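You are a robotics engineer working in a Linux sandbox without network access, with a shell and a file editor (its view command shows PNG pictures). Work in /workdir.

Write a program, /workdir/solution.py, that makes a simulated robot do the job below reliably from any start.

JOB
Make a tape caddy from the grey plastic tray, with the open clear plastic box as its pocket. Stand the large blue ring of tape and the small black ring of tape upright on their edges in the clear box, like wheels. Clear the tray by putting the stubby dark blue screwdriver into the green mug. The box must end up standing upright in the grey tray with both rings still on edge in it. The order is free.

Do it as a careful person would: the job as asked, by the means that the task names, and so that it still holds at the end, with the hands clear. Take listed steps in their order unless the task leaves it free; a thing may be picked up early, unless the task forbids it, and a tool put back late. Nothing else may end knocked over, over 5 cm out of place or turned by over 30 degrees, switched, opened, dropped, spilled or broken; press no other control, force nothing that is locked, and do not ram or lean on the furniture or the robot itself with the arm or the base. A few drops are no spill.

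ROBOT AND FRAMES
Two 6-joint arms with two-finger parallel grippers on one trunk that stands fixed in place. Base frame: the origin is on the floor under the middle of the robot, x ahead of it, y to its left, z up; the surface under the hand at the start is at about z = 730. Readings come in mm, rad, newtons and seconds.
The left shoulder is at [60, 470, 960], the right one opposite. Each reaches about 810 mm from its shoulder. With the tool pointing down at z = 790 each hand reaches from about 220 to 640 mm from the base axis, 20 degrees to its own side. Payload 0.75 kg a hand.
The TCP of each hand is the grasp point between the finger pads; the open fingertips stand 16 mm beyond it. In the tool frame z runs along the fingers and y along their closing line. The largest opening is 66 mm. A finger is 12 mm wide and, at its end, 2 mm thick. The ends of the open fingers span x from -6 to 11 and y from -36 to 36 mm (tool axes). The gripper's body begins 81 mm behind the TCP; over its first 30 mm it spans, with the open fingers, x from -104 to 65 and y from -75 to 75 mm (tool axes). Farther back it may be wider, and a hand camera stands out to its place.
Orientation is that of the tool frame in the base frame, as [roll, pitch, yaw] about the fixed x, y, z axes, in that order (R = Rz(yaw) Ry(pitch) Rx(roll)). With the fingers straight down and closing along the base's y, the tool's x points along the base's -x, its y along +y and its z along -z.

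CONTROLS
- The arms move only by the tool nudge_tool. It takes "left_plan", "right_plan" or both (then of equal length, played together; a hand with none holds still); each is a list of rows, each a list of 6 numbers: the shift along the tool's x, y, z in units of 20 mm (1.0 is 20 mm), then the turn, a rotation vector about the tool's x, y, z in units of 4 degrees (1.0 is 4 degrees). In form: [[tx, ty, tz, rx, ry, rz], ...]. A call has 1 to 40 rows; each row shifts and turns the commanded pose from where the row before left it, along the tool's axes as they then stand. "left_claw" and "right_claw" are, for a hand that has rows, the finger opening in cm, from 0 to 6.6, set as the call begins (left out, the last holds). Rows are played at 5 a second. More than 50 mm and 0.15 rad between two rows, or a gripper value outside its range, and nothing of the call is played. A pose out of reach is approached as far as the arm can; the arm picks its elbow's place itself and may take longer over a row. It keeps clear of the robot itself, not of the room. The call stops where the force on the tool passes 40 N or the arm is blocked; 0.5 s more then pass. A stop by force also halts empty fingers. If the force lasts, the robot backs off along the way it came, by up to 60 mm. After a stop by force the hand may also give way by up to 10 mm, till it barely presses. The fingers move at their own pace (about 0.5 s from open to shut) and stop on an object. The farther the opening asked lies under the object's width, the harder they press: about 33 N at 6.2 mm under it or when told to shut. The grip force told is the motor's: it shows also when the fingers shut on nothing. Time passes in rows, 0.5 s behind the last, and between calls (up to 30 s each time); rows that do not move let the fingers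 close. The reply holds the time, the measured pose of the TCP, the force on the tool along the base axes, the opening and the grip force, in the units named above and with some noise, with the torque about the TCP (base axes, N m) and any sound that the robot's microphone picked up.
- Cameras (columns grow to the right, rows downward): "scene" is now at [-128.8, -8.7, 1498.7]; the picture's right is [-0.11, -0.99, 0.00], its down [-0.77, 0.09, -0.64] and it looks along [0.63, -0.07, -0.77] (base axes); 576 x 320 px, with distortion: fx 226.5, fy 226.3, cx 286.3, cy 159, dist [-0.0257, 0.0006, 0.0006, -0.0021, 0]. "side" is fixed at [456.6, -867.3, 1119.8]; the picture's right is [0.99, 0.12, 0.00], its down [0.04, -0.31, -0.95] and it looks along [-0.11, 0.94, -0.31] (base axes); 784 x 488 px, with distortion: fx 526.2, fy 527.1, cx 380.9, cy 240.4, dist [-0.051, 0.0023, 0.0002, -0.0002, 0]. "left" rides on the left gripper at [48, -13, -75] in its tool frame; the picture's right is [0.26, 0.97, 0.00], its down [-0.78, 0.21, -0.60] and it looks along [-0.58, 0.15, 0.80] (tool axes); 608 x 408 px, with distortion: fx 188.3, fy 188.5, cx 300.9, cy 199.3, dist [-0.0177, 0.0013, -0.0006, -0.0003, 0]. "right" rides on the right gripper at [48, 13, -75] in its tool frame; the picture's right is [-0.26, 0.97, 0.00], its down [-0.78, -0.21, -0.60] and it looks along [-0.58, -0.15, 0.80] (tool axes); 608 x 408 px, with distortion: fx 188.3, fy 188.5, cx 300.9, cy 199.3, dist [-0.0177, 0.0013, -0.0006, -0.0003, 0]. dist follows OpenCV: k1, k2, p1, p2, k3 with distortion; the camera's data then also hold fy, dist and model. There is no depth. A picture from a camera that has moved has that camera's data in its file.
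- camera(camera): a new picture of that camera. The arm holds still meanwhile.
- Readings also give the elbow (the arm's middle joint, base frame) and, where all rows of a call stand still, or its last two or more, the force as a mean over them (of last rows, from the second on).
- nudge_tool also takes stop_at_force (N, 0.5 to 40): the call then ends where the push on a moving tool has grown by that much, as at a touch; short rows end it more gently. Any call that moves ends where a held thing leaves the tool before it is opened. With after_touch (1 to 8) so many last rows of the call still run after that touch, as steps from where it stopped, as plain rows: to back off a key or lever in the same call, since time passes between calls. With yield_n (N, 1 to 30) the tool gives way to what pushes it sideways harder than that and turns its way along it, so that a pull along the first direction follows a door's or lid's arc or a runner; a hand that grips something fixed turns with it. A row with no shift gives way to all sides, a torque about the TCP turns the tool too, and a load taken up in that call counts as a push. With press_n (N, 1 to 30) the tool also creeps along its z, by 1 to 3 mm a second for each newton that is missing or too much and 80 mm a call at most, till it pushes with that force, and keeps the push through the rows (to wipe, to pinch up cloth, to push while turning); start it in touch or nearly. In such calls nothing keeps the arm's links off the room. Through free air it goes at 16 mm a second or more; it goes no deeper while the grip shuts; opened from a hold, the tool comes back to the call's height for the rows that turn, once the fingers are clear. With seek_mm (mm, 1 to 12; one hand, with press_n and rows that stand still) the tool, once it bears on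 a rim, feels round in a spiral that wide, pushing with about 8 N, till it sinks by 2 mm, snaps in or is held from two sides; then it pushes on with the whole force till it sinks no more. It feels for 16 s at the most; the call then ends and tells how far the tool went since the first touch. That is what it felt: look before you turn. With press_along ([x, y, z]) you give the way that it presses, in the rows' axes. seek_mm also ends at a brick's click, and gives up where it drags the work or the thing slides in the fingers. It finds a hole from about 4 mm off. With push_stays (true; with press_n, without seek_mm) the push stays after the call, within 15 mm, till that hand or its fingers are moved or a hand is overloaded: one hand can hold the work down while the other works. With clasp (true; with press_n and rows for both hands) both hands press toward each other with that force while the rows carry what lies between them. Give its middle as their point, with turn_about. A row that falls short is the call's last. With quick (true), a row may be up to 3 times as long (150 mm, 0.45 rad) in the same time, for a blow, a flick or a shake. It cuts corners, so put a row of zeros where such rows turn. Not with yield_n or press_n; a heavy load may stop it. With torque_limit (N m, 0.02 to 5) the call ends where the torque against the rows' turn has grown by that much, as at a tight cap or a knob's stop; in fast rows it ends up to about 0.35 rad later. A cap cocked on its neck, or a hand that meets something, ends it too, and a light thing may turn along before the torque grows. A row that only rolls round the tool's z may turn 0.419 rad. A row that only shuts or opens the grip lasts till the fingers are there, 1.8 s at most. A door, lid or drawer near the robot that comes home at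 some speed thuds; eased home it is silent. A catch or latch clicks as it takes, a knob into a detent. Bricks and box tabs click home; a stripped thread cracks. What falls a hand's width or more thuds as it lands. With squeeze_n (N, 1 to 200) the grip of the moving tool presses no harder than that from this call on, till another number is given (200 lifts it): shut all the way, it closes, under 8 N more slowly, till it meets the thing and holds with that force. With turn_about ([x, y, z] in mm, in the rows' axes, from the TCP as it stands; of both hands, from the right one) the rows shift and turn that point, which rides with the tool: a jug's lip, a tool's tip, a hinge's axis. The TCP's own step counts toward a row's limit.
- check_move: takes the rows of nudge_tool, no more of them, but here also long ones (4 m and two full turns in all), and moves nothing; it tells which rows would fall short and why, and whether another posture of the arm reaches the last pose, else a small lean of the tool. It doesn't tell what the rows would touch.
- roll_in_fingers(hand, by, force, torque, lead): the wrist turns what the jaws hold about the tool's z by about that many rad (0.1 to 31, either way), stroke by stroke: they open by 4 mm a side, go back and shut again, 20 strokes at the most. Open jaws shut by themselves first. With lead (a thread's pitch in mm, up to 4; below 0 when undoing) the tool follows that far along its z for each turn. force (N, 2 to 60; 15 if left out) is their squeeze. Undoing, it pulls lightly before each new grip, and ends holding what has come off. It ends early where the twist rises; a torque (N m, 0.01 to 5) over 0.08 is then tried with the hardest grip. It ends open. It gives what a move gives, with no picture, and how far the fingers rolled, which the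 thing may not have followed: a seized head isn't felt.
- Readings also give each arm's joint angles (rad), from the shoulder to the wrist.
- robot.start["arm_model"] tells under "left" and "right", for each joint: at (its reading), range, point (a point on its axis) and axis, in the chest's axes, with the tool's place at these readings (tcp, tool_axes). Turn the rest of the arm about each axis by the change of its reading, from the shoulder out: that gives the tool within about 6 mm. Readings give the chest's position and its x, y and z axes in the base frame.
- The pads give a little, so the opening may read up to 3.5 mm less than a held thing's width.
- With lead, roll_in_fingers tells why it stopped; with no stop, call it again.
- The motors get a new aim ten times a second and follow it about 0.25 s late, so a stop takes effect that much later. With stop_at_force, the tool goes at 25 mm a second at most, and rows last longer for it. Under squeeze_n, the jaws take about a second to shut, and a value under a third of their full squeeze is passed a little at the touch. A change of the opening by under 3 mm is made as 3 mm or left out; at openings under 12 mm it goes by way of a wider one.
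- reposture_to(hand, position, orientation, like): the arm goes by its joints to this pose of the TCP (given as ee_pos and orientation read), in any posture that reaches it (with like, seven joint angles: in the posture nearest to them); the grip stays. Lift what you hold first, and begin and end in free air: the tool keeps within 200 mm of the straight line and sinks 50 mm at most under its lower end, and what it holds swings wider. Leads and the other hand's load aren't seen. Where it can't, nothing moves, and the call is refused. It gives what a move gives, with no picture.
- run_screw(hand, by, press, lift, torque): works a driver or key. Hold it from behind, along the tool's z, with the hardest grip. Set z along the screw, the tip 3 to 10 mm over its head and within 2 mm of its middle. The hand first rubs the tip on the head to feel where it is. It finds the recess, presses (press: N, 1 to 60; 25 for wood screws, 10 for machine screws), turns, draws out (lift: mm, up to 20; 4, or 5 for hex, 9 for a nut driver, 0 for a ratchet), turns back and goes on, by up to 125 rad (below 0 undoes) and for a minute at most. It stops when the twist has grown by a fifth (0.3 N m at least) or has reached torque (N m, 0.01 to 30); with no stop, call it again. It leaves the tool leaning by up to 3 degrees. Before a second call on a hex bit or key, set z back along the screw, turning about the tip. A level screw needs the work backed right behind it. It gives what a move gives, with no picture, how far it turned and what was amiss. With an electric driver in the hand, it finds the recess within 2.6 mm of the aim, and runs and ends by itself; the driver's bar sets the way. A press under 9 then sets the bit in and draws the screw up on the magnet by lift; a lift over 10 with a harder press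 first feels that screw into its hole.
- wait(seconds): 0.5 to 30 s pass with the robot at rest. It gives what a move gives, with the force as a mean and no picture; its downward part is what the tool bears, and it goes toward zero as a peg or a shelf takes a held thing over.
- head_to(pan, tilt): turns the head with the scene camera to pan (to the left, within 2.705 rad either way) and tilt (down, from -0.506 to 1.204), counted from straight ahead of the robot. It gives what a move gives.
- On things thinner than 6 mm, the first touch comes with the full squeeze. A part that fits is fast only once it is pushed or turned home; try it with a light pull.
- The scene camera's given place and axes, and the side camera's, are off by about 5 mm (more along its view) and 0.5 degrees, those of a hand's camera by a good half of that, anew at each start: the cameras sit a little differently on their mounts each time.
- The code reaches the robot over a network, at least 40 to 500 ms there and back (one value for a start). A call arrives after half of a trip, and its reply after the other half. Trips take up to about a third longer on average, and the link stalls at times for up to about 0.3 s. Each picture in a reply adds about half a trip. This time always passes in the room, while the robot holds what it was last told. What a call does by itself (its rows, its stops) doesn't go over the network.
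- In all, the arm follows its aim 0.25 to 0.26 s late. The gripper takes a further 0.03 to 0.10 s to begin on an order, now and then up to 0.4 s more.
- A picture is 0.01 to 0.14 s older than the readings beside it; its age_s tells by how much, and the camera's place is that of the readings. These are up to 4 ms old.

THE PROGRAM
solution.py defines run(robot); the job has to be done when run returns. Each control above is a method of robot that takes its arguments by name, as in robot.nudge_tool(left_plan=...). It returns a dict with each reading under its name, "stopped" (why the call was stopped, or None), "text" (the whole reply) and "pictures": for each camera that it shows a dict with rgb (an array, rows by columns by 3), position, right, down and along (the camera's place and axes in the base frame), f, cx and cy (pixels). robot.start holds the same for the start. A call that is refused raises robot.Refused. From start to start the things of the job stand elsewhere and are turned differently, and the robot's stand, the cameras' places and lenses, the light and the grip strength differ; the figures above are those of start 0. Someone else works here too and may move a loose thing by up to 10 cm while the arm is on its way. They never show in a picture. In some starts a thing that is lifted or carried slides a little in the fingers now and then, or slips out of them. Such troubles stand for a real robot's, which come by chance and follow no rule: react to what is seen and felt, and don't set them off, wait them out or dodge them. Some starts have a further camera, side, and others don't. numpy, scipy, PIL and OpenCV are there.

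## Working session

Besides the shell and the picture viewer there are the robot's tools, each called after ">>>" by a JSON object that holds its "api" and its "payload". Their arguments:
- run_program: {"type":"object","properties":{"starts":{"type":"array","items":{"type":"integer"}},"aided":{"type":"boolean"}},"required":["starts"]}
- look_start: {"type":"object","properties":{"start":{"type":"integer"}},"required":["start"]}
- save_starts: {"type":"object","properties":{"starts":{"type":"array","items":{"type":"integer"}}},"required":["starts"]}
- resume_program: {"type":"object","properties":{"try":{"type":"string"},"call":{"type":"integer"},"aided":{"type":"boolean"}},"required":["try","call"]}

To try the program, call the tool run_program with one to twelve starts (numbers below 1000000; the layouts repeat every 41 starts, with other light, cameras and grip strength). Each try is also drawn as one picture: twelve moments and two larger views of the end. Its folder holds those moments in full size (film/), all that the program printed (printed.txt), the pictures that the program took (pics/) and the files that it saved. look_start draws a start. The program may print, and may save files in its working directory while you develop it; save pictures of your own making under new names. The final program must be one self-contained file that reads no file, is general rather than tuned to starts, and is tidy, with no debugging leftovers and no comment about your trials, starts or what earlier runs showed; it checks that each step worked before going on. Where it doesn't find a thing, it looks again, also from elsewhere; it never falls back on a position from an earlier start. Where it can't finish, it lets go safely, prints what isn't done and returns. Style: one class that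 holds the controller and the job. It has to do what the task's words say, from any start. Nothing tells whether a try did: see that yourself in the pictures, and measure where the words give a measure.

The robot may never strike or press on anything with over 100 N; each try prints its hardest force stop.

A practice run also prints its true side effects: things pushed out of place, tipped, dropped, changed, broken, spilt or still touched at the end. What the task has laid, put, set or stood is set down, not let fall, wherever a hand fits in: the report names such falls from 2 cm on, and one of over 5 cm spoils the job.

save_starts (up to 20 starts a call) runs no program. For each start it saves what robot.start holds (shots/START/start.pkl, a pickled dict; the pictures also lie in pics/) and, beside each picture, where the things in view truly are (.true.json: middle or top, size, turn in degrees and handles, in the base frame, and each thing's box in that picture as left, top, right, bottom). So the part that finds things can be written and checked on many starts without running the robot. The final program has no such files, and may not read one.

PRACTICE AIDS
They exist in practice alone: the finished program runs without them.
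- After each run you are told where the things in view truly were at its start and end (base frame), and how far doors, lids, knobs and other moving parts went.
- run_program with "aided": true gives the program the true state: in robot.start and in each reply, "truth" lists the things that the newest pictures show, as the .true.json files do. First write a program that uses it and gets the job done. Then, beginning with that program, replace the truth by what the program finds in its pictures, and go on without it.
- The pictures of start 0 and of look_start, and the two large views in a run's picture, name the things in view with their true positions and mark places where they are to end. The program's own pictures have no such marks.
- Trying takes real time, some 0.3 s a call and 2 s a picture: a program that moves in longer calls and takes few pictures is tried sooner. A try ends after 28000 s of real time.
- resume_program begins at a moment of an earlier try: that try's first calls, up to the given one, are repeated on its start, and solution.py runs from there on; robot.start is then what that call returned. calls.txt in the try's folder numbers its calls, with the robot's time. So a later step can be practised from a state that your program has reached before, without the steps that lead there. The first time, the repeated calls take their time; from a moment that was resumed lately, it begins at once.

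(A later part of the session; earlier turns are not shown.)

```bash
cd /workdir/dev; wc -l core.py; sed -n 1,330p core.py
```

```text
1208 core.py
"""Make a tape caddy: screwdriver into the mug, box into the tray, both rings on edge in the box.

Lengths are in mm. Poses are 4 x 4 matrices, small motions are six numbers (turn in rad, shift).
"""
from types import SimpleNamespace as Record

import cv2
import numpy as np
from numpy.linalg import inv, norm
from scipy.spatial.transform import Rotation

TABLE = 730.0
DEGREE = np.pi / 180
UPPER_ARM, FOREARM, HAND = 305.9, 300.0, 199.8
JOINT_LOW = np.array([-2.9, -1.0, 0.42, -2.9, 0.3, -2.95])
JOINT_HIGH = np.array([2.9, 1.36, 2.7, 2.9, 2.1, 2.95])
BLUE, DARK, GREEN, FAINT, HAZE = range(5)
PAD = np.array([3.0, 0, 8])
CELL, MAP_CORNER, MAP_SHAPE = 5, np.array([0, -900]), (200, 360)
MARGINS = (0, 5, 10, 15, 20, 30)
LEVER = np.array([100, 100, 100, 1, 1, 1])
WORKSPACE = (500, -160), (310, 580)
NO_MATCH = Record(quality=0, seen=0, score=0)
STRONGEST = np.array([np.inf, np.inf, np.inf, 10, 14])
ALWAYS, NEVER = np.array([0, 0, 0, 1.0]), np.array([0, 0, 0, -1.0])


def rigid(rotation, position):
    pose = np.zeros(np.shape(position)[:-1] + (4, 4))
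    pose[..., :3, :3], pose[..., :3, 3], pose[..., 3, 3] = rotation, position, 1
    return pose


def frame(x=0, y=0, z=0, yaw=0, pitch=0, roll=0):
    """The pose with this place and these angles (degrees); arrays give an array of poses."""
    values = np.stack(np.broadcast_arrays(x, y, z, yaw, pitch, roll), -1).astype(float)
    turn = Rotation.from_euler("ZYX", values[..., 3:].reshape(-1, 3), degrees=True)
    return rigid(turn.as_matrix().reshape(values.shape[:-1] + (3, 3)), values[..., :3])


def frames(**choices):
    """The poses for all combinations of the given choices."""
    grids = np.meshgrid(*choices.values(), indexing="ij")
    return frame(**{name: grid.ravel() for name, grid in zip(choices, grids)})


def twist(motion):
    return rigid(Rotation.from_rotvec(motion[..., :3]).as_matrix(), motion[..., 3:])


def untwist(pose):
    return np.concatenate([Rotation.from_matrix(pose[..., :3, :3]).as_rotvec(), pose[..., :3, 3]], -1)


def adjoint(pose):
    """Carries a small motion from the pose's own axes into its parent's."""
    turn = pose[:3, :3]
    return np.block([[turn, 0 * turn], [np.cross(pose[:3, 3], turn.T).T, turn]])


def apply(pose, points):
    return points @ np.swapaxes(pose[..., :3, :3], -1, -2) + pose[..., None, :3, 3]


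def apart(pose, others):
    """How much poses differ, with a turn counted as the shift that it causes at a hand's length."""
    return norm(untwist(inv(pose) @ others) * LEVER, axis=-1)


def variances(turn, shift):
    return np.diag(np.r_[np.ones(3) * turn * DEGREE, np.ones(3) * shift] ** 2)


def outline(half, radius, step=7.0):
    """Centres of curvature and headings of the normals around a rounded rectangle."""
    corners = np.array(half) * [[1, 1], [-1, 1], [-1, -1], [1, -1], [1, 1]]
    count = max(4, round(radius * np.pi / 2 / step))
    rows = []
    for k in range(4):
        rows += [(*corners[k], (k + (i + 0.5) / count) * np.pi / 2, np.pi / 4 / count) for i in range(count)]
        run = corners[k + 1] - corners[k]
        pieces = int(norm(run) / step)
        rows += [(*(corners[k] + run * (i + 0.5) / pieces), (k + 1) * np.pi / 2, 0) for i in range(pieces)]
    rows = np.array(rows)
    return rows[:, :2], rows[:, 2], rows[:, 3]


def around(heading, radial, axial):
    return np.c_[radial * np.cos(heading), radial * np.sin(heading), axial + 0 * heading]


def edge_rows(points, tangents, left, right, channel, sign):
    """Edge samples. One is seen where just one of the faces beside it looks at the camera."""
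    planes = [np.tile(face, (len(points), 1)) if np.ndim(face) == 1
              else np.c_[face, -np.sum(face * points, 1)] for face in (left, right)]
    return np.c_[points, tangents, planes[0], planes[1], np.tile([channel, sign, np.inf], (len(points), 1))]


def nearby(rows):
    """Marks edge samples as fine detail that shows only from close by."""
    return np.c_[rows[:, :-1], np.full(len(rows), 330)]


def loop(radius, height, channel, sign, half=(0, 0), angles=(None, 90), step=7.0):
    """A closed line with a contrast across it, seen from between two angles off the shape's axis."""
    centres, heading, _ = outline(half, radius, step)
    points = np.c_[centres, 0 * heading] + around(heading, radius, height)
    right, left = (NEVER if angle is None else around(heading, -np.cos(angle * DEGREE), np.sin(angle * DEGREE))
                   for angle in angles)
    return edge_rows(points, around(heading + np.pi / 2, 1, 0), left, right, channel, sign)


def shell(profile, channel, half=(0, 0), step=7.0):
    """The possible silhouette of a body whose profile (radius, height) is swept round an outline."""
    profile = np.array(profile, float)
    centres, heading, facet = outline(half, profile[:, 0].max(), step)
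    base = np.c_[centres, 0 * heading]
    runs = np.diff(profile, axis=0)
    normals = np.r_[[[0, -1]], runs[:, ::-1] * [1, -1], [[0, 1]]]
    rows = [edge_rows(base + around(heading, *corner), around(heading + np.pi / 2, 1, 0),
                      around(heading, *normals[i + 1]), around(heading, *normals[i]), channel, 1)
            for i, corner in enumerate(profile)]
    for corner, run, normal in zip(profile, runs, normals[1:]):
        pieces = max(1, round(norm(run) / step))
        for i in range(pieces):
            points = base + around(heading, *(corner + run * (i + 0.5) / pieces))
            rows.append(edge_rows(points, around(heading, *run), around(heading - facet, *normal),
                                  around(heading + facet, *normal), channel, 1)[facet > 0])
    return np.vstack(rows)


def hold(rest, pads, opening, release, widths, cost=0, backs=True, entry=None):
    """A way of gripping, given by poses of the pads over the spot that the thing rests on."""
    return Record(grips=inv(rest) @ pads.reshape(-1, 4, 4) @ frame(*-PAD), opening=opening, release=release,
                  widths=widths, cost=cost, backs=backs, entry=frame() if entry is None else entry)


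def make_ring(name, radius, core, width, channel, tint):
    small, flat, upright = core < 30, frame(z=width / 2), frame(z=radius, pitch=90)
    heading = outline((0, 0), core, radius / 7)[1]
    holes = np.vstack([edge_rows(around(heading, core, side * width / 2), around(heading + np.pi / 2, 1, 0),
                                 np.array([0, 0, side, -width / 2 - 70]), NEVER, channel, -side) for side in (1, -1)])
    edges = [shell([(radius, -width / 2), (radius, width / 2)], channel, step=radius / 7),
             nearby(holes) if small else holes]
    walls = frames(y=(radius + core - 3) / 2 * np.array([-1, 1]), z=[14], pitch=[148, 154, 180, 206, 212])
    holds = [hold(upright, frame(z=2 * radius - (11 if small else 20), yaw=90, pitch=180), 66,
                  width + (9 if small else 20), (width - 5, width + 3), backs=False),
             hold(flat, walls, *((28, 26) if small else (42, 40)), (radius - core - 4, radius - core + 9),
                  cost=3 * small)]
    if small:
        holds.append(hold(flat, frames(z=[13], pitch=[210, 214]), 66, 66, (2 * radius - 6, 2 * radius + 2),
                          backs=False, entry=frame(pitch=-212) @ frame(x=28) @ frame(pitch=212)))
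    return Record(name=name, edges=np.vstack(edges), radius=radius, width=width, tint=(channel, tint),
                  sure=0.82 if small else 0.7, rough=0.5, rests=[(flat, 0), (upright, 180)], holds=holds,
                  symmetry=frames(yaw=np.arange(0, 360, 12), roll=[0, 180]))


def make_driver():
    profile, rest = [(9, -5), (13.5, -2), (13, 6), (16.5, 18), (18, 31), (16, 41), (9, 47)], frame(z=16.5, pitch=90)
    grip, collar = shell(profile, DARK, step=5), shell(profile, BLUE, step=5)
    edges = [grip[grip[:, 2] > 6.5], collar[collar[:, 2] < 5.5], shell([(2.8, -47.5), (2.8, -33)], DARK, step=4),
             nearby(loop(13, 6.5, BLUE, -1, angles=(None, 170), step=5))]
    handle = frames(x=[26], z=[15], yaw=[0, 180], pitch=[138, 144, 152, 165, 180, 195, 208, 218])
    shaft = frame(x=-26, z=16, yaw=[0, 0, 0, 180, 180, 180], pitch=[145, 150, 155, 205, 210, 215])
    return Record(name="screwdriver", edges=np.vstack(edges), radius=48, tint=(BLUE, 1.5), sure=0.62, rough=1.5,
                  rests=[(rest, 360)], symmetry=frames(yaw=[0, -10, 10]),
                  holds=[hold(rest, handle, 54, 54, (24, 40)),
                         hold(rest, shaft, 36, 16, (1.5, 10), cost=np.repeat([2.5, 1], 3), backs=False)])


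def make_box():
    edges = [loop(24.6, 59, HAZE, 1, (57, 21), (-89, 15)), nearby(loop(22.3, 59, FAINT, -1, (57, 21), (-89, 22))),
             loop(22.8, 60, FAINT, -1, (57, 21), (22, 89)), nearby(loop(19.2, 56.5, FAINT, 1, (57, 21), (-75, 8))),
             loop(14, 9, FAINT, -1, (54, 18), (-45, 18)), loop(17.5, 3, HAZE, 1, (54, 18), (8, 89))]
    walls = frames(x=[-25, 0, 25], y=[-38], z=[45], roll=[10])[:, None] @ frames(
        yaw=[0, 180], pitch=[154, 172, 188, 198, 206, 214])
    cost = np.repeat([0.4, 0, 0.4], 12) + np.tile([2, 0.3, 0, 0, 0, 0], 6)
    return Record(name="box", edges=np.vstack(edges), radius=88, tint=(FAINT, -99), sure=0.56, rough=1.0,
                  rests=[(frame(), 180)], symmetry=frames(yaw=[0, 180]), inside=(75, 40), height=61,
                  holds=[hold(frame(), walls, 36, 24, (1.5, 12), cost)])


def job_things():
    """The things' edges and colours, grips, and ways of resting, each with the turn after which it repeats."""
    wall = shell([(36.5, 2), (40, 92)], DARK)
    rims = [loop(38.9, 94, DARK, -1, angles=(-10, 89)), loop(36.2, 93.6, DARK, 1, angles=(-60, 60))]
    tray = Record(name="tray", edges=shell([(11, 0), (14, 32)], DARK, (86, 61), 10), tint=(DARK, -0.6), sure=0.65,
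                  rough=1.0, rests=[(frame(), 180)], inside=(97, 72), height=32)
    mug = Record(name="mug", edges=np.vstack([wall[wall[:, 2] < 90], *rims]), tint=(GREEN, 3), sure=0.56,
                 rough=1.0, rests=[(frame(), 0)], inside=35, height=95)
    return [tray, make_ring("blue ring", 55.8, 41.6, 25, BLUE, 2.5), make_ring("black ring", 31, 20.7, 19, DARK, 4),
            mug, make_driver(), make_box()]


def finger_lines(width):
    """Per finger, the ends of its tip edge, inner edge and outer edge as the hand camera sees them."""
    ends = np.array([[15.22, 0.27, 18.06], [5.77, -0.14, 14.86], [4.12, -1.48, 28.93],
                     [-26.14, 6.61, -56.56], [19.58, 22.93, -35.64], [4.91, -4.19, 32.92]])
    return [((ends + [0, width / 2, 0]) * [1, side, 1]).reshape(3, 2, 3) for side in (-1, 1)]


def finger_edges(width):
    rows = []
    for side, lines in zip((-1, 1), finger_lines(width)):
        for (a, b), span in zip(lines, ((0.3, 0.7, 3), (0.08, 0.8, 10), (0.25, 0.93, 10))):
            points = a + np.linspace(*span)[:, None] * (b - a)
            rows.append(edge_rows(points, np.tile((b - a) * side, (len(points), 1)), ALWAYS, NEVER, DARK, 1))
    return np.vstack(rows)


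def finger_points(width):
    sections = np.array([[-80, -26, 24, 7, 30], [-57, -26, 24, 6.6, 30], [-35, -19, 20, 4.5, 23], [16, -4, 10, 0, 2.5]])
    rows = [[np.interp(z, sections[:, 0], column) for column in sections.T] for z in range(-80, 17, 12)]
    return np.array([[x, side * (width / 2 + y), z] for z, *spans in rows
                     for x in spans[:2] for y in spans[2:] for side in (-1, 1)])


def hand_points(side):
    """Points on the gripper's body: rail, camera, camera bracket and wrist."""
    blocks = [frames(x=[-28, 4, 36], y=np.linspace(-75, 75, 9), z=[-81, -111]),
              frames(x=[36, 50, 64], y=side * 13 + np.array([-14, 0, 14]), z=[-64, -90]),
              frames(x=[-106, -86, -66], y=[-24, 0, 24], z=[-95, -130]),
              frames(yaw=np.arange(0, 360, 45), z=np.arange(-240, -120, 28)) @ frame(x=36)]
    return np.vstack([block[:, :3, 3] for block in blocks])


class Failed(Exception):
    """A step did not work out; the job goes on from what is seen next."""


class Caddy:
    def __init__(self, robot):
        self.robot = robot
        self.reading = robot.start
        self.things = job_things()
        self.tray, self.blue, self.black, self.mug, self.driver, self.box = self.things
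        for thing in self.things:
            thing.pose, thing.mark, thing.tried = None, None, []
            thing.carried, thing.checked, thing.lost = False, False, False
            thing.body = np.unique(thing.edges[:, :3].round(), axis=0)
        self.mug.body = np.vstack([self.mug.body, loop(68, 75, DARK, 1)[:, :3]])
        self.driver.holder, self.box.holder = self.mug, self.tray
        self.black.holder = self.blue.holder = self.box
        self.clutter = np.zeros(MAP_SHAPE, np.float32)
        self.errors, self.prior, self.covariance = np.zeros(0), np.zeros((0, 0)), np.zeros((0, 0))
        self.sightings, self.views, self.whites = [], [], {}
        self.scene_slots = self.add_unknowns(variances(0.5, 5))
        self.right, self.left = self.hands = [self.make_hand(name) for name in ("right", "left")]

    # ---------------------------------------------------------------- arms

    def make_hand(self, name):
        start = self.robot.start
        hand = Record(name=name, held=None, hold=None, grip=None, bias=np.zeros((2, 6)), aligned=False,
                      body=hand_points(1 if name == "right" else -1),
                      shoulder=np.array(start["arm_model"][name]["point"][1]) + start["chest position"])
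        spread = np.r_[np.array([0.8, 0.6, 0.6, 2.5, 1.8, 2.8]) * DEGREE, 4, 4, 4, [0.2 * DEGREE] * 3, 3, 2.5, 3.5]
        hand.slots = self.add_unknowns(np.diag(spread ** 2))
        hand.command = self.read_pose(hand)
        hand.mount = inv(hand.command) @ self.told_pose(start["pictures"][name])
        return hand

    def read_pose(self, hand):
        turn = Rotation.from_euler("xyz", self.reading[hand.name + "_orientation"])
        return rigid(turn.as_matrix(), np.array(self.reading[hand.name + "_ee_pos"]))

    def width(self, hand):
        return self.reading[hand.name + "_width"]

    @staticmethod
    def forward(hand, joints):
        """The tool pose that the robot reads at these joint angles."""
        q = np.moveaxis(joints, -1, 0) / DEGREE
        return (frame(*hand.shoulder, yaw=q[0], pitch=q[1]) @ frame(z=UPPER_ARM, pitch=q[2])
                @ frame(z=FOREARM, yaw=q[3], pitch=q[4]) @ frame(z=HAND, yaw=q[5]))

    @staticmethod
    def inverse(hand, pose):
        """Joint angles for tool poses as read, with the elbow up; out of reach the arm is straight."""
        wrist = pose[..., :3, 3] - HAND * pose[..., :3, 2] - hand.shoulder
        heading = np.arctan2(wrist[..., 1], wrist[..., 0])
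        bend = np.arccos(np.clip((np.sum(wrist ** 2, -1) - UPPER_ARM ** 2 - FOREARM ** 2)
                                 / (2 * UPPER_ARM * FOREARM), -1, 1))
        lean = (np.arctan2(norm(wrist[..., :2], axis=-1), wrist[..., 2])
                - np.arctan2(FOREARM * np.sin(bend), UPPER_ARM + FOREARM * np.cos(bend)))
        rest = np.swapaxes(frame(yaw=heading / DEGREE, pitch=(lean + bend) / DEGREE), -1, -2) @ pose
        return np.stack([heading, lean, bend, np.arctan2(rest[..., 1, 2], rest[..., 0, 2]),
                         np.arccos(np.clip(rest[..., 2, 2], -1, 1)),
                         np.arctan2(rest[..., 2, 1], -rest[..., 2, 0])], -1)

    def true_pose(self, hand, joints, errors=None):
        errors = self.errors[hand.slots] if errors is None else errors
        return rigid(np.eye(3), errors[..., 6:9]) @ self.forward(hand, joints + errors[..., :6])

    def joints_for(self, hand, pose):
        errors = self.errors[hand.slots]
        return self.inverse(hand, frame(*-errors[6:9]) @ pose) - errors[:6]

    def joints(self, hand):
        return self.inverse(hand, self.read_pose(hand))

    def tool(self, hand):
        return self.true_pose(hand, self.joints(hand))

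    # ---------------------------------------------------------------- calibration

    def add_unknowns(self, covariance):
        """Makes room for more errors to be estimated, and returns their places."""
        old, new = len(self.errors), len(covariance)
        self.errors = np.r_[self.errors, np.zeros(new)]
        self.prior, self.covariance = np.pad(self.prior, (0, new)), np.pad(self.covariance, (0, new))
        self.prior[old:, old:], self.covariance[old:, old:] = inv(covariance), covariance
        return np.arange(old, old + new)

    def locate(self, view):
        """Sets the view's camera pose, how it changes with each error, and how uncertain it is."""
        view.slots = view.hand.slots if view.hand else self.scene_slots
        trials = self.errors[view.slots] + 1e-5 * np.eye(len(view.slots) + 1, len(view.slots), -1)
        base = self.true_pose(view.hand, view.joints, trials) @ view.hand.mount if view.hand else view.told
        poses = base @ twist(trials[:, -6:])
        view.pose, view.slopes = poses[0], untwist(inv(poses[0]) @ poses[1:]).T / 1e-5
        view.doubt = view.slopes @ self.covariance[np.ix_(view.slots, view.slots)] @ view.slopes.T

    def note(self, view, thing, match, trusted):
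        """Keeps a sighting of a resting thing; if a trusted one shows it moved, it becomes a new landmark."""
        lever = adjoint(inv(match.pose) @ view.pose)
        wobble = lever @ variances(0.15, 0.8) @ lever.T + variances(0.3, 0.4)
        information = match.information * 0.3 * match.quality ** 4
        weight = np.linalg.solve(np.eye(6) + information @ wobble, information)
        for fresh in (thing.mark is None, True):
```

```bash
cd /workdir/dev; sed -n 330,760p core.py
```

```text
        for fresh in (thing.mark is None, True):
            if fresh and not trusted:
                return
            if fresh:
                thing.mark = Record(pose=match.rest, slots=self.add_unknowns(self.freedom(match.rest, 100, 60)))
            slots = np.r_[view.slots, thing.mark.slots]
            slopes = np.c_[-lever @ view.slopes, np.eye(6)]
            miss = match.pull - untwist(inv(match.pose) @ thing.mark.pose @ twist(self.errors[thing.mark.slots]))
            doubt = slopes @ self.covariance[np.ix_(slots, slots)] @ slopes.T
            if fresh or miss @ np.linalg.solve(np.eye(6) + weight @ doubt, weight @ miss) < 40:
                break
        self.sightings.append((slots, slopes, miss + slopes @ self.errors[slots], weight))
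        self.calibrate()
        self.locate(view)

    def calibrate(self):
        """Fits the arms' and cameras' errors and the things' places to all sightings so far."""
        for turn in range(4):
            normal, pull = self.prior.copy(), np.zeros(len(self.errors))
            for slots, slopes, goal, weight in self.sightings:
                miss = goal - slopes @ self.errors[slots]
                weighted = slopes.T @ weight / (1 + (turn > 0) * miss @ weight @ miss / 20)
                normal[np.ix_(slots, slots)] += weighted @ slopes
                pull[slots] += weighted @ goal
            self.covariance = inv(normal)
            self.errors = self.covariance @ pull
        for thing in self.things:
            if thing.mark:
                thing.pose = thing.mark.pose @ twist(self.errors[thing.mark.slots])

    def calibrate_fingers(self, view):
        """Ties a hand's camera to its fingers, as they show against the table."""
        self.locate(view)
        tool = self.true_pose(view.hand, view.joints)
        match = self.fit(Record(**{**vars(view), "hidden": view.hidden * 0}), finger_edges(view.width), 0, tool,
                         variances(0.3, 4), (14, 10, 6, 3, 3, 2))
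        if match.quality > 0.5:
            slots, slopes = view.slots[-6:], -adjoint(inv(match.pose) @ view.pose)
            goal = match.pull - untwist(inv(match.pose) @ tool) + slopes @ self.errors[slots]
            weight = np.linalg.solve(np.eye(6) + match.information @ variances(0.1, 0.4), match.information)
            self.sightings.append((slots, slopes, goal, weight))
        return match.quality > 0.5

    # ---------------------------------------------------------------- pictures

    @staticmethod
    def told_pose(picture):
        axes = Rotation.from_matrix(np.array([picture["right"], picture["down"], picture["along"]]).T)
        return rigid(axes.as_matrix(), np.array(picture["position"]))

    def take(self, hand=None):
        name = hand.name if hand else "scene"
        return self.make_view(self.robot.camera(camera=name)["pictures"][name], hand)

    def make_view(self, picture, hand):
        """A picture without distortion, as contrast channels, with the fingers marked as hiding."""
        lens = np.array([[picture["f"], 0, picture["cx"]], [0, picture.get("fy", picture["f"]), picture["cy"]],
                         [0, 0, 1]])
        rgb = cv2.undistort(picture["rgb"].astype(np.float32), lens, np.array(picture.get("dist", [0.0] * 5)))
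        view = Record(hand=hand, lens=lens, told=self.told_pose(picture), hidden=np.ones(rgb.shape[:2], np.uint8))
        view.hidden[3:-3, 3:-3] = 0
        if hand:
            view.joints, view.width = self.inverse(hand, view.told @ inv(hand.mount)), self.width(hand)
        self.locate(view)
        if hand:
            self.hide_fingers(view)
        view.covered = view.hidden
        rgb = cv2.GaussianBlur(rgb, (0, 0), 0.7)
        colour = rgb / self.table_white(view, rgb)
        red, green, blue = np.moveaxis(colour, -1, 0)
        light = colour.mean(2)
        view.channels = np.dstack([np.maximum(blue - red, 0) / (light + 0.35) / 0.075, -np.log(red + 0.25) / 0.08,
                                   (green - (red + blue) / 2) / (light + 0.15) / 0.05, -np.log(light + 0.05) / 0.008,
                                   -np.log(np.abs(light - 0.8) + 0.2) / 0.024])
        view.bare = (light > 0.68) & (np.ptp(colour, axis=2) < 0.16)
        return view

    def hide_fingers(self, view):
        mask = np.zeros_like(view.hidden)
        for tip, inner, outer in finger_lines(view.width):
            ends = np.array([outer[0], outer[0] + 0.8 * (outer[1] - outer[0]), tip[0], tip[1],
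                             inner[0] + 0.2 * (inner[1] - inner[0]), inner[1]])
            corners = self.pixels(view, apply(self.true_pose(view.hand, view.joints), ends))[0]
            corners[[0, -1]] += 20 * (corners[[0, -1]] - corners[[1, -2]])
            cv2.fillConvexPoly(mask, cv2.convexHull(corners.round().astype(np.int32)), 1)
        view.hidden |= cv2.dilate(mask, np.ones((11, 11), np.uint8))

    def table_white(self, view, rgb):
        """The table's colour in this camera, from its first picture."""
        name = view.hand.name if view.hand else "scene"
        if name not in self.whites:
            spots = frames(x=np.arange(300, 650, 10), y=np.arange(-450, 300, 10), z=TABLE)[:, :3, 3]
            place, shown = self.pixels(view, spots)
            colours = rgb[place[shown, 1].astype(int), place[shown, 0].astype(int)]
            self.whites[name] = np.median(colours[colours.sum(1) >= np.median(colours.sum(1))], 0)
        return self.whites[name]

    @staticmethod
    def pixels(view, points):
        """Where points lie in a picture, and whether they are in its open part."""
        local = (points - view.pose[:3, 3]) @ (view.pose[:3, :3] @ view.lens.T)
        place = local[..., :2] / np.maximum(local[..., 2:], 1)
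        cell = np.clip(place + 0.5, 0, np.array(view.hidden.shape[::-1]) - 1).astype(int)
        return place, (local[..., 2] > 20) & (view.hidden[cell[..., 1], cell[..., 0]] == 0)

    def trace(self, view, edges, poses):
        """The edge samples that show at each of these poses, with their outward normals in the picture."""
        eyes = inv(poses) @ view.pose[:, 3]
        sides = (eyes @ edges[:, 6:10].T > 0).astype(np.int8) - (eyes @ edges[:, 10:14].T > 0)
        which, sample = np.nonzero(sides * (norm(eyes, axis=1, keepdims=True) < edges[:, 16]))
        points = apply(poses, edges[:, :3])[which, sample]
        tangents = (edges[:, 3:6] @ np.swapaxes(poses[:, :3, :3], 1, 2))[which, sample]
        planes = np.cross(points - view.pose[:3, 3], tangents) * sides[which, sample, None]
        normals = planes @ view.pose[:3, :2]
        size = norm(normals, axis=1, keepdims=True) + 1e-9
        place, shown = self.pixels(view, points)
        return Record(which=which, points=points, place=place, shown=shown, normals=normals / size,
                      planes=planes / size, channel=edges[sample, 14].astype(int), sign=edges[sample, 15])

    @staticmethod
    def slopes_across(view, line, reach):
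        """The contrast across each edge sample, in half-pixel steps along its normal."""
        steps = np.arange(-reach - 1.5, reach + 1.51, 0.5)
        spots = (line.place[:, None] + steps[:, None] * line.normals[:, None]).astype(np.float32)
        along = np.float32(line.normals[:, None, ::-1] * [1, -1] * (2 if view.hand else 0.7))
        values = sum(cv2.remap(view.channels, spots + side * along, None, cv2.INTER_LINEAR) for side in (-1, 0, 1))
        values = values[np.arange(len(spots)), :, line.channel] / 3
        hidden = cv2.remap(view.hidden, spots, None, cv2.INTER_NEAREST, borderValue=1)[:, 2:-2]
        return (values[:, :-4] - values[:, 4:]) / 2 * line.sign[:, None] * (hidden == 0)

    def find_edges(self, view, line, reach):
        """How far along each normal the likeliest edge lies, and how strong it is."""
        slope, steps = self.slopes_across(view, line, reach), np.arange(-reach, reach + 0.1, 0.5)
        before, peak, after = slope[:, :-2], slope[:, 1:-1], slope[:, 2:]
        strength = np.maximum(peak, 0) * (peak >= before) * (peak > after) * (before * after != 0)
        strength *= peak < STRONGEST[line.channel, None]
        best = np.arange(len(slope)), np.argmax(strength / (strength + 1.5) * (1 - 0.5 * (steps / reach) ** 2), 1)
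        bend = np.minimum(before[best] - 2 * peak[best] + after[best], -1e-6)
        offset = steps[best[1]] + np.clip((before[best] - after[best]) / bend / 4, -0.5, 0.5)
        return offset, strength[best]

    def fit(self, view, edges, rough, start, doubt, reaches=(7, 5, 3, 3)):
        """Lays a shape on the picture's edges, moving it no more than its doubt makes likely."""
        pose, prior = start, inv(doubt)
        for reach in reaches:
            line = self.trace(view, edges, pose[None])
            if line.shown.sum() < 12:
                return NO_MATCH
            depth = (line.points - view.pose[:3, 3]) @ view.pose[:3, 2]
            planes = line.planes @ pose[:3, :3] * (view.lens[0, 0] / np.maximum(depth, 20))[:, None]
            leeway = np.hypot(1, rough * norm(planes, axis=1))
            offset, strength = self.find_edges(view, line, reach + round(np.median(leeway[line.shown]) - 1))
            slopes = np.c_[np.cross(apply(inv(pose), line.points), planes), planes]
            shaded = (line.points[:, 2] < TABLE + 6) & (line.channel < FAINT)
            worth = line.shown * np.where(shaded, 0.1, 1)
            trust = worth * np.clip(strength - 0.25, 0, 1) * min(1, 60 / worth.sum())
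            strayed, step = untwist(inv(start) @ pose), np.zeros(6)
            for turn in range(6):
                scale = np.maximum(0.8 * leeway, reach * 0.6 ** turn)
                weight = trust / leeway ** 2 / (1 + ((offset - slopes @ step) / scale) ** 2) ** 2
                information, pull = slopes.T * weight @ slopes / 0.6, slopes.T @ (weight * offset) / 0.6
                step = np.linalg.solve(information + prior, pull - prior @ strayed)
            pose = pose @ twist(step)
        agree = (np.abs(offset - slopes @ step) < leeway * np.where(shaded, 2.2, 1.1)) * np.clip(2 * strength - 0.5, 0, 1)
        line.place += (slopes @ step)[:, None] * line.normals
        contrast = self.slopes_across(view, line, 0)[:, 1]
        signed = np.clip(contrast / 0.8, -1, 1) * (contrast < STRONGEST[line.channel])
        quality, seen = (signed + agree) @ worth / worth.sum() / 2, line.shown.mean()
        strayed = untwist(inv(start) @ pose)
        return Record(pose=pose, quality=quality, seen=seen, information=information,
                      score=quality * seen ** 0.3 - strayed @ prior @ strayed / 200,
                      pull=np.linalg.solve(information + prior / 100, pull - information @ step))

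    def vote(self, view, edges, poses, step):
        """How well the picture's edges back each pose, give or take a step."""
        distance = np.median(norm(poses[:, :3, 3] - view.pose[:3, 3], axis=1))
        slack = int(np.clip(round(0.7 * step * view.lens[0, 0] / distance), 1, 6))
        maps = np.zeros((5, 16) + view.hidden.shape, np.uint8)
        for channel in np.unique(edges[:, 14]).astype(int):
            smooth = cv2.GaussianBlur(view.channels[..., channel], (0, 0), 0.3 * slack)
            across, down = (cv2.Sobel(smooth, cv2.CV_32F, *order) / -8 for order in ((1, 0), (0, 1)))
            size = np.hypot(across, down) + 1e-6
            peak = cv2.dilate(size, np.ones((3, 3), np.uint8))
            crest = (size >= 0.8 * peak) & (peak < STRONGEST[channel])
            strength = (np.clip(1.3 * size - 0.3, 0, 1) * 255 * crest).astype(np.uint8)
            for k, angle in enumerate(np.arange(16) * np.pi / 8):
                facing = across * np.cos(angle) + down * np.sin(angle) > 0.93 * size
                maps[channel, k] = cv2.dilate(strength * facing, np.ones((2 * slack + 1,) * 2, np.uint8))
        scores = []
        for part in np.array_split(poses, 1 + len(poses) * len(edges) // 600000):
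            line = self.trace(view, edges, part)
            outward, cell = (line.normals * line.sign[:, None])[line.shown], (line.place[line.shown] + 0.5).astype(int)
            sector = np.round(np.arctan2(outward[:, 1], outward[:, 0]) * 8 / np.pi).astype(int) % 16
            backing = maps[line.channel[line.shown], sector, cell[:, 1], cell[:, 0]] / 255 - 0.35
            scores.append(np.bincount(line.which[line.shown], backing, len(part))
                          / np.maximum(np.bincount(line.which, minlength=len(part)), 1))
        return np.concatenate(scores)

    # ---------------------------------------------------------------- finding things

    @staticmethod
    def freedom(pose, shift, turn):
        """The doubt about a resting thing: it may shift and turn on its support, but not leave it."""
        axes = np.kron(np.eye(2), pose[:3, :3])
        return axes.T @ variances(np.array([0.4, 0.4, turn]), np.array([shift, shift, 0.5])) @ axes

    @staticmethod
    def beyond(holder, points):
        """How far points lie outside the opening of the tray, the box or the mug, seen from above."""
        if holder.pose is None:
            return np.full(np.shape(points)[:-1], np.inf)
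        local = np.abs((points - holder.pose[:3, 3]) @ holder.pose[:3, :2])
        return (local - holder.inside).max(-1) if np.ndim(holder.inside) else norm(local, axis=-1) - holder.inside

    def support(self, thing, points):
        """The height of what a thing rests on at these places."""
        holders = [holder for holder in (self.tray, self.box) if holder is not thing and thing is not self.tray]
        return TABLE + sum(4.0 * (self.beyond(holder, points) < 0) for holder in holders)

    def settled(self, thing, pose):
        """The resting pose nearest to this one."""
        rest = max((rest for rest, _ in thing.rests), key=lambda r: -abs(abs(r[2, 2]) - abs(pose[2, 2])))
        axis = pose[:3, 2]
        level = np.array([0, 0, np.sign(axis[2])]) if abs(rest[2, 2]) > 0.5 else axis * [1, 1, 0] / norm(axis[:2])
        turn = Rotation.from_rotvec(np.cross(axis, level) * np.arccos(min(1, axis @ level))
                                    / max(norm(np.cross(axis, level)), 1e-9)).as_matrix()
        return rigid(turn @ pose[:3, :3], np.r_[pose[:2, 3], self.support(thing, pose[:3, 3]) + rest[2, 3]])

    def fit_resting(self, view, thing, pose):
        lever = adjoint(inv(pose) @ view.pose)
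        doubt = lever @ (view.doubt + variances(0.2, 1)) @ lever.T + self.freedom(pose, 8, 8)
        match = self.fit(view, thing.edges, thing.rough, pose, doubt)
        if match.quality:
            match.rest = self.settled(thing, match.pose)
        return match

    def believable(self, view, thing, points):
        """Whether a view is from near enough and, for the clear box, steep enough to tell a thing's place."""
        rays = view.pose[:3, 3] - points - [0, 0, 20]
        lengths = norm(rays, axis=-1)
        return (lengths < 380) & (rays[..., 2] > lengths * (0.75 if thing is self.box else 0.2))

    def search(self, view, thing, centre, span):
        """The best match for a thing resting anyhow within a span about a centre."""
        step = 6 if max(span) < 150 else 8
        spots = frames(x=centre[0] + np.arange(-span[0], span[0] + 1, step),
                       y=centre[1] + np.arange(-span[1], span[1] + 1, step))
        spots[:, 2, 3] = self.support(thing, spots[:, :3, 3])
        middles = spots[:, :3, 3] + [0, 0, 25]
        place = self.pixels(view, middles)[0]
        shown = np.all((place > 0) & (place < view.hidden.shape[::-1]), 1)
        if view.hand:
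            shown &= self.believable(view, thing, spots[:, :3, 3])
        plain = (view.channels[..., thing.tint[0]] < thing.tint[1]) | (view.hidden > 0)
        away = cv2.distanceTransform(plain.astype(np.uint8), cv2.DIST_L2, 3)[tuple(place[shown].astype(int).T[::-1])]
        spots = spots[shown][away * norm(middles[shown] - view.pose[:3, 3], axis=1) / view.lens[0, 0] < 55]
        matches = [NO_MATCH]
        for rest, period in thing.rests if len(spots) else []:
            poses = (spots[:, None] @ frame(yaw=np.arange(-period / 2, period / 2 + 1e-6, 10)) @ rest)
            poses = poses.reshape(-1, 4, 4)
            scores = self.vote(view, thing.edges[::2], poses, step)
            for _ in range(4):
                best = poses[np.argmax(scores)]
                if scores.max() < 0.05:
                    break
                matches.append(self.fit_resting(view, thing, best))
                scores[norm((poses - best)[:, :3] * [40, 40, 40, 1], axis=(1, 2)) < 18] = 0
        return max(matches, key=lambda match: match.score * (match.seen > 0.5))

    def cover(self, view, thing):
        """The part of a picture that a thing may cover."""
        mask, points = np.zeros_like(view.hidden), apply(thing.pose, thing.edges[:, :3])
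        points = points[(points - view.pose[:3, 3]) @ view.pose[:3, 2] > 20]
        if len(points):
            cv2.fillConvexPoly(mask, cv2.convexHull(self.pixels(view, points)[0].astype(np.int32)), 1)
        return cv2.dilate(mask, np.ones((5, 5), np.uint8))

    def hide_others(self, view, thing):
        """Marks the parts of a picture where other things may cover this one."""
        view.hidden, eye = view.covered.copy(), view.pose[:3, 3]
        for other in (self.blue, self.black, self.mug, self.driver):
            if other is thing or other.pose is None or other.carried or thing.pose is None:
                continue
            if other is self.driver and self.in_place(other):
                continue
            if thing is self.box or thing is self.tray or norm(other.pose[:3, 3] - eye) < norm(thing.pose[:3, 3] - eye):
                view.hidden |= self.cover(view, other)

    def recognise(self, view, thing, wanted):
        """A thing's match where it is expected or, if it is wanted or has gone from there, farther off."""
        self.hide_others(view, thing)
        areas = [WORKSPACE] * wanted
        if thing.pose is not None:
            centre, match = thing.pose[:2, 3], self.fit_resting(view, thing, thing.pose)
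            gone = (match.seen > 0.7 and match.quality < thing.sure - 0.2
                    and bool(self.believable(view, thing, thing.pose[:3, 3])))
            if gone or (wanted and match.quality < 0.8):
                other = self.search(view, thing, centre, (45, 45))
                match = other if other.quality > thing.sure and other.score > match.score + 0.04 else match
            if match.seen > 0.35 and match.quality > thing.sure - 0.11:
                return match
            thing.checked, thing.lost = thing.checked and not gone, thing.lost or gone
            if match.seen < 0.5 and not thing.lost:
                return None
            areas = [(centre, (130, 130))] * (gone or wanted) + areas
        for centre, span in areas:
            match = self.search(view, thing, centre, span)
            if match.seen > 0.6 and match.quality > thing.sure:
                return match
        return None

    def collar_in_mug(self, view):
        """Whether the screwdriver's blue collar shows in the mug's opening."""
        spots = apply(self.mug.pose, frames(x=np.arange(-33, 34, 2), y=np.arange(-33, 34, 2), z=93)[:, :3, 3])
        place, shown = self.pixels(view, spots[self.beyond(self.mug, spots) < -2])
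        return np.sum(view.channels[(*(place[shown] + 0.5).astype(int).T[::-1], BLUE)] > 3) > 0.025 * len(place)

    def observe(self, view, wanted):
        """Follows all things that the view shows, searches it for the wanted ones, and names those seen."""
        seen = []
        for thing in self.things:
            if thing is self.driver and not thing.carried and self.mug.name in seen and self.collar_in_mug(view):
                thing.pose, thing.mark, thing.checked = self.mug.pose @ frame(z=54, pitch=180), None, True
                seen.append(thing.name)
            elif not (thing.carried or (thing is self.driver and thing.checked and self.in_place(thing))):
                match = self.recognise(view, thing, thing.name in wanted)
                if match:
                    close = bool(self.believable(view, thing, match.rest[:3, 3]))
                    self.note(view, thing, match, close or (thing.name in wanted and not view.hand))
                    thing.checked, thing.lost = thing.checked or close, thing.lost and not close
                    seen += [thing.name] * close
        view.hidden = view.covered
        return seen

    def look(self, hand=None, *wanted):
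        """Takes a picture, learns all it can from it, and tells whether the wanted things were seen."""
        view = self.take(hand)
        if hand and hand.held:
            self.check_grip(view)
        elif hand and not hand.aligned:
            hand.aligned = self.calibrate_fingers(view)
        seen = self.observe(view, [thing.name for thing in wanted])
        self.views.append(Record(**{**vars(view), "channels": None}))
        return all(thing.name in seen for thing in wanted)

    def check_grip(self, view):
        """Measures how the held thing sits in the fingers."""
        hand, thing = view.hand, view.hand.held
        tool = self.true_pose(hand, view.joints)
        lever = adjoint(hand.grip @ frame(*PAD))
        doubt = lever @ variances(np.array([4, 8, 4]), np.array([5, 1.5, 5])) @ lever.T
        matches = [NO_MATCH]
        for slides in (frames(x=[0]), frames(x=[-7, 0, 7], z=[0, 8], pitch=[-40, -25, -12, 0, 12, 25, 40])):
            if max(match.quality for match in matches) < thing.sure + 0.05:
                matches += [self.fit(view, thing.edges, thing.rough, start, doubt, (16, 10, 6, 4, 3))
                            for start in tool @ frame(*PAD) @ slides @ inv(hand.grip @ frame(*PAD))]
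        best = max(matches, key=lambda match: match.score)
        if best.quality > thing.sure - 0.12:
            hand.grip = inv(best.pose) @ tool
        elif view.width < 1:
            raise Failed(f"the {self.unload(hand).name} is no longer in the fingers")
        thing.pose = tool @ inv(hand.grip)
        if thing is not self.box:
            view.covered = view.covered | self.cover(view, thing)

    def viewpoint(self, hand, thing, point):
        """A clear pose that shows a point from above, beside any load, unlike the hand's latest views."""
        aims = frames(x=[-15], y=[-100, 100], z=[170, 210]) if hand.held else frames(z=[150, 190])
        attitudes = frames(yaw=np.arange(0, 360, 20), pitch=[150, 165, 180, 195, 210, 225])
        poses = (frame(*point) @ attitudes[:, None] @ inv(aims)).reshape(-1, 4, 4)
        joints, rays = self.joints_for(hand, poses), (poses @ hand.mount)[:, :3, 3] - point
        cost = self.strain(hand, poses, 66) + np.minimum(self.strain(hand, frame(z=-45) @ poses, 66), 4)
        cost += 0.15 * np.abs(joints - self.joints(hand)).max(1)
        cost += 12 * np.maximum(0, 0.88 - rays[:, 2] / norm(rays, axis=1))
        sight = point + rays[:, None] * np.linspace(0.1, 0.5, 17)[:, None]
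        cost += 1.5 * (self.heights(0, thing)[self.cells(sight)] > sight[..., 2] + 20).any(1)
        if hand.held:
            cost[self.clearance(self.heights(), apply(poses @ inv(hand.grip), hand.held.body[::3])) < 15] = np.inf
        for view in self.views[-8:]:
            if view.hand is hand:
                cost += np.exp(-norm((joints - view.joints) * [2, 1, 1, 2, 2, 0.7], axis=1))
        return Record(hand=hand, pose=poses[np.argmin(cost)], cost=cost.min() + 1.5 * self.parked(hand))

    def visit(self, thing, point, hands):
        """Looks for a thing at a place, with the hand that gets the better view."""
        best = min((self.viewpoint(hand, thing, point) for hand in hands), key=lambda option: option.cost)
        if not np.isfinite(best.cost):
            return False
        self.make_way(best.hand)
        self.travel(best.hand, best.pose)
        return self.look(best.hand, thing)

    def seek(self, thing):
        """Looks for a thing: where it was, where the head's camera shows it, then all over the table."""
        for from_head in (False, True):
            if from_head:
                thing.lost = True
                self.park(*self.hands)
                self.look(None, thing)
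            if thing.pose is not None and any(self.visit(thing, thing.pose[:3, 3], self.hands) for _ in range(3)):
                return True
        spots = frames(x=[330, 560], y=[-650, -450, -250, -50, 130, 300], z=TABLE)[:, :3, 3]
        spots = sorted(spots, key=lambda spot: spot[1] if thing.pose is None else norm(spot - thing.pose[:3, 3]))
        return any(self.visit(thing, spot, self.hands) for spot in spots)

    def verify(self, *things):
        """Seeks those of the things that have not been seen since they may last have moved."""
        return all(thing.checked or self.seek(thing) for thing in things)

    def survey(self):
        """Finds the things, maps the table and learns both arms' errors from a round of views."""
        for hand in self.hands:
            self.take_over(hand)
        self.park(*self.hands)
        self.reading = self.robot.head_to(pan=-0.1, tilt=0.9)
        self.look(None, *self.things)
        for hand, things in ((self.left, [self.mug, self.blue, self.mug, self.blue]),
                             (self.right, [self.box, self.tray, self.black, self.blue, self.driver, self.box])):
            for thing in things:
                self.map_table()
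                if thing.pose is not None:
                    self.visit(thing, thing.pose[:3, 3], [hand])

    # ---------------------------------------------------------------- free space

    @staticmethod
    def cells(points):
        index = np.clip((points[..., :2] - MAP_CORNER) / CELL + 0.5, 0, np.array(MAP_SHAPE) - 1).astype(int)
        return index[..., 0], index[..., 1]

    @staticmethod
```

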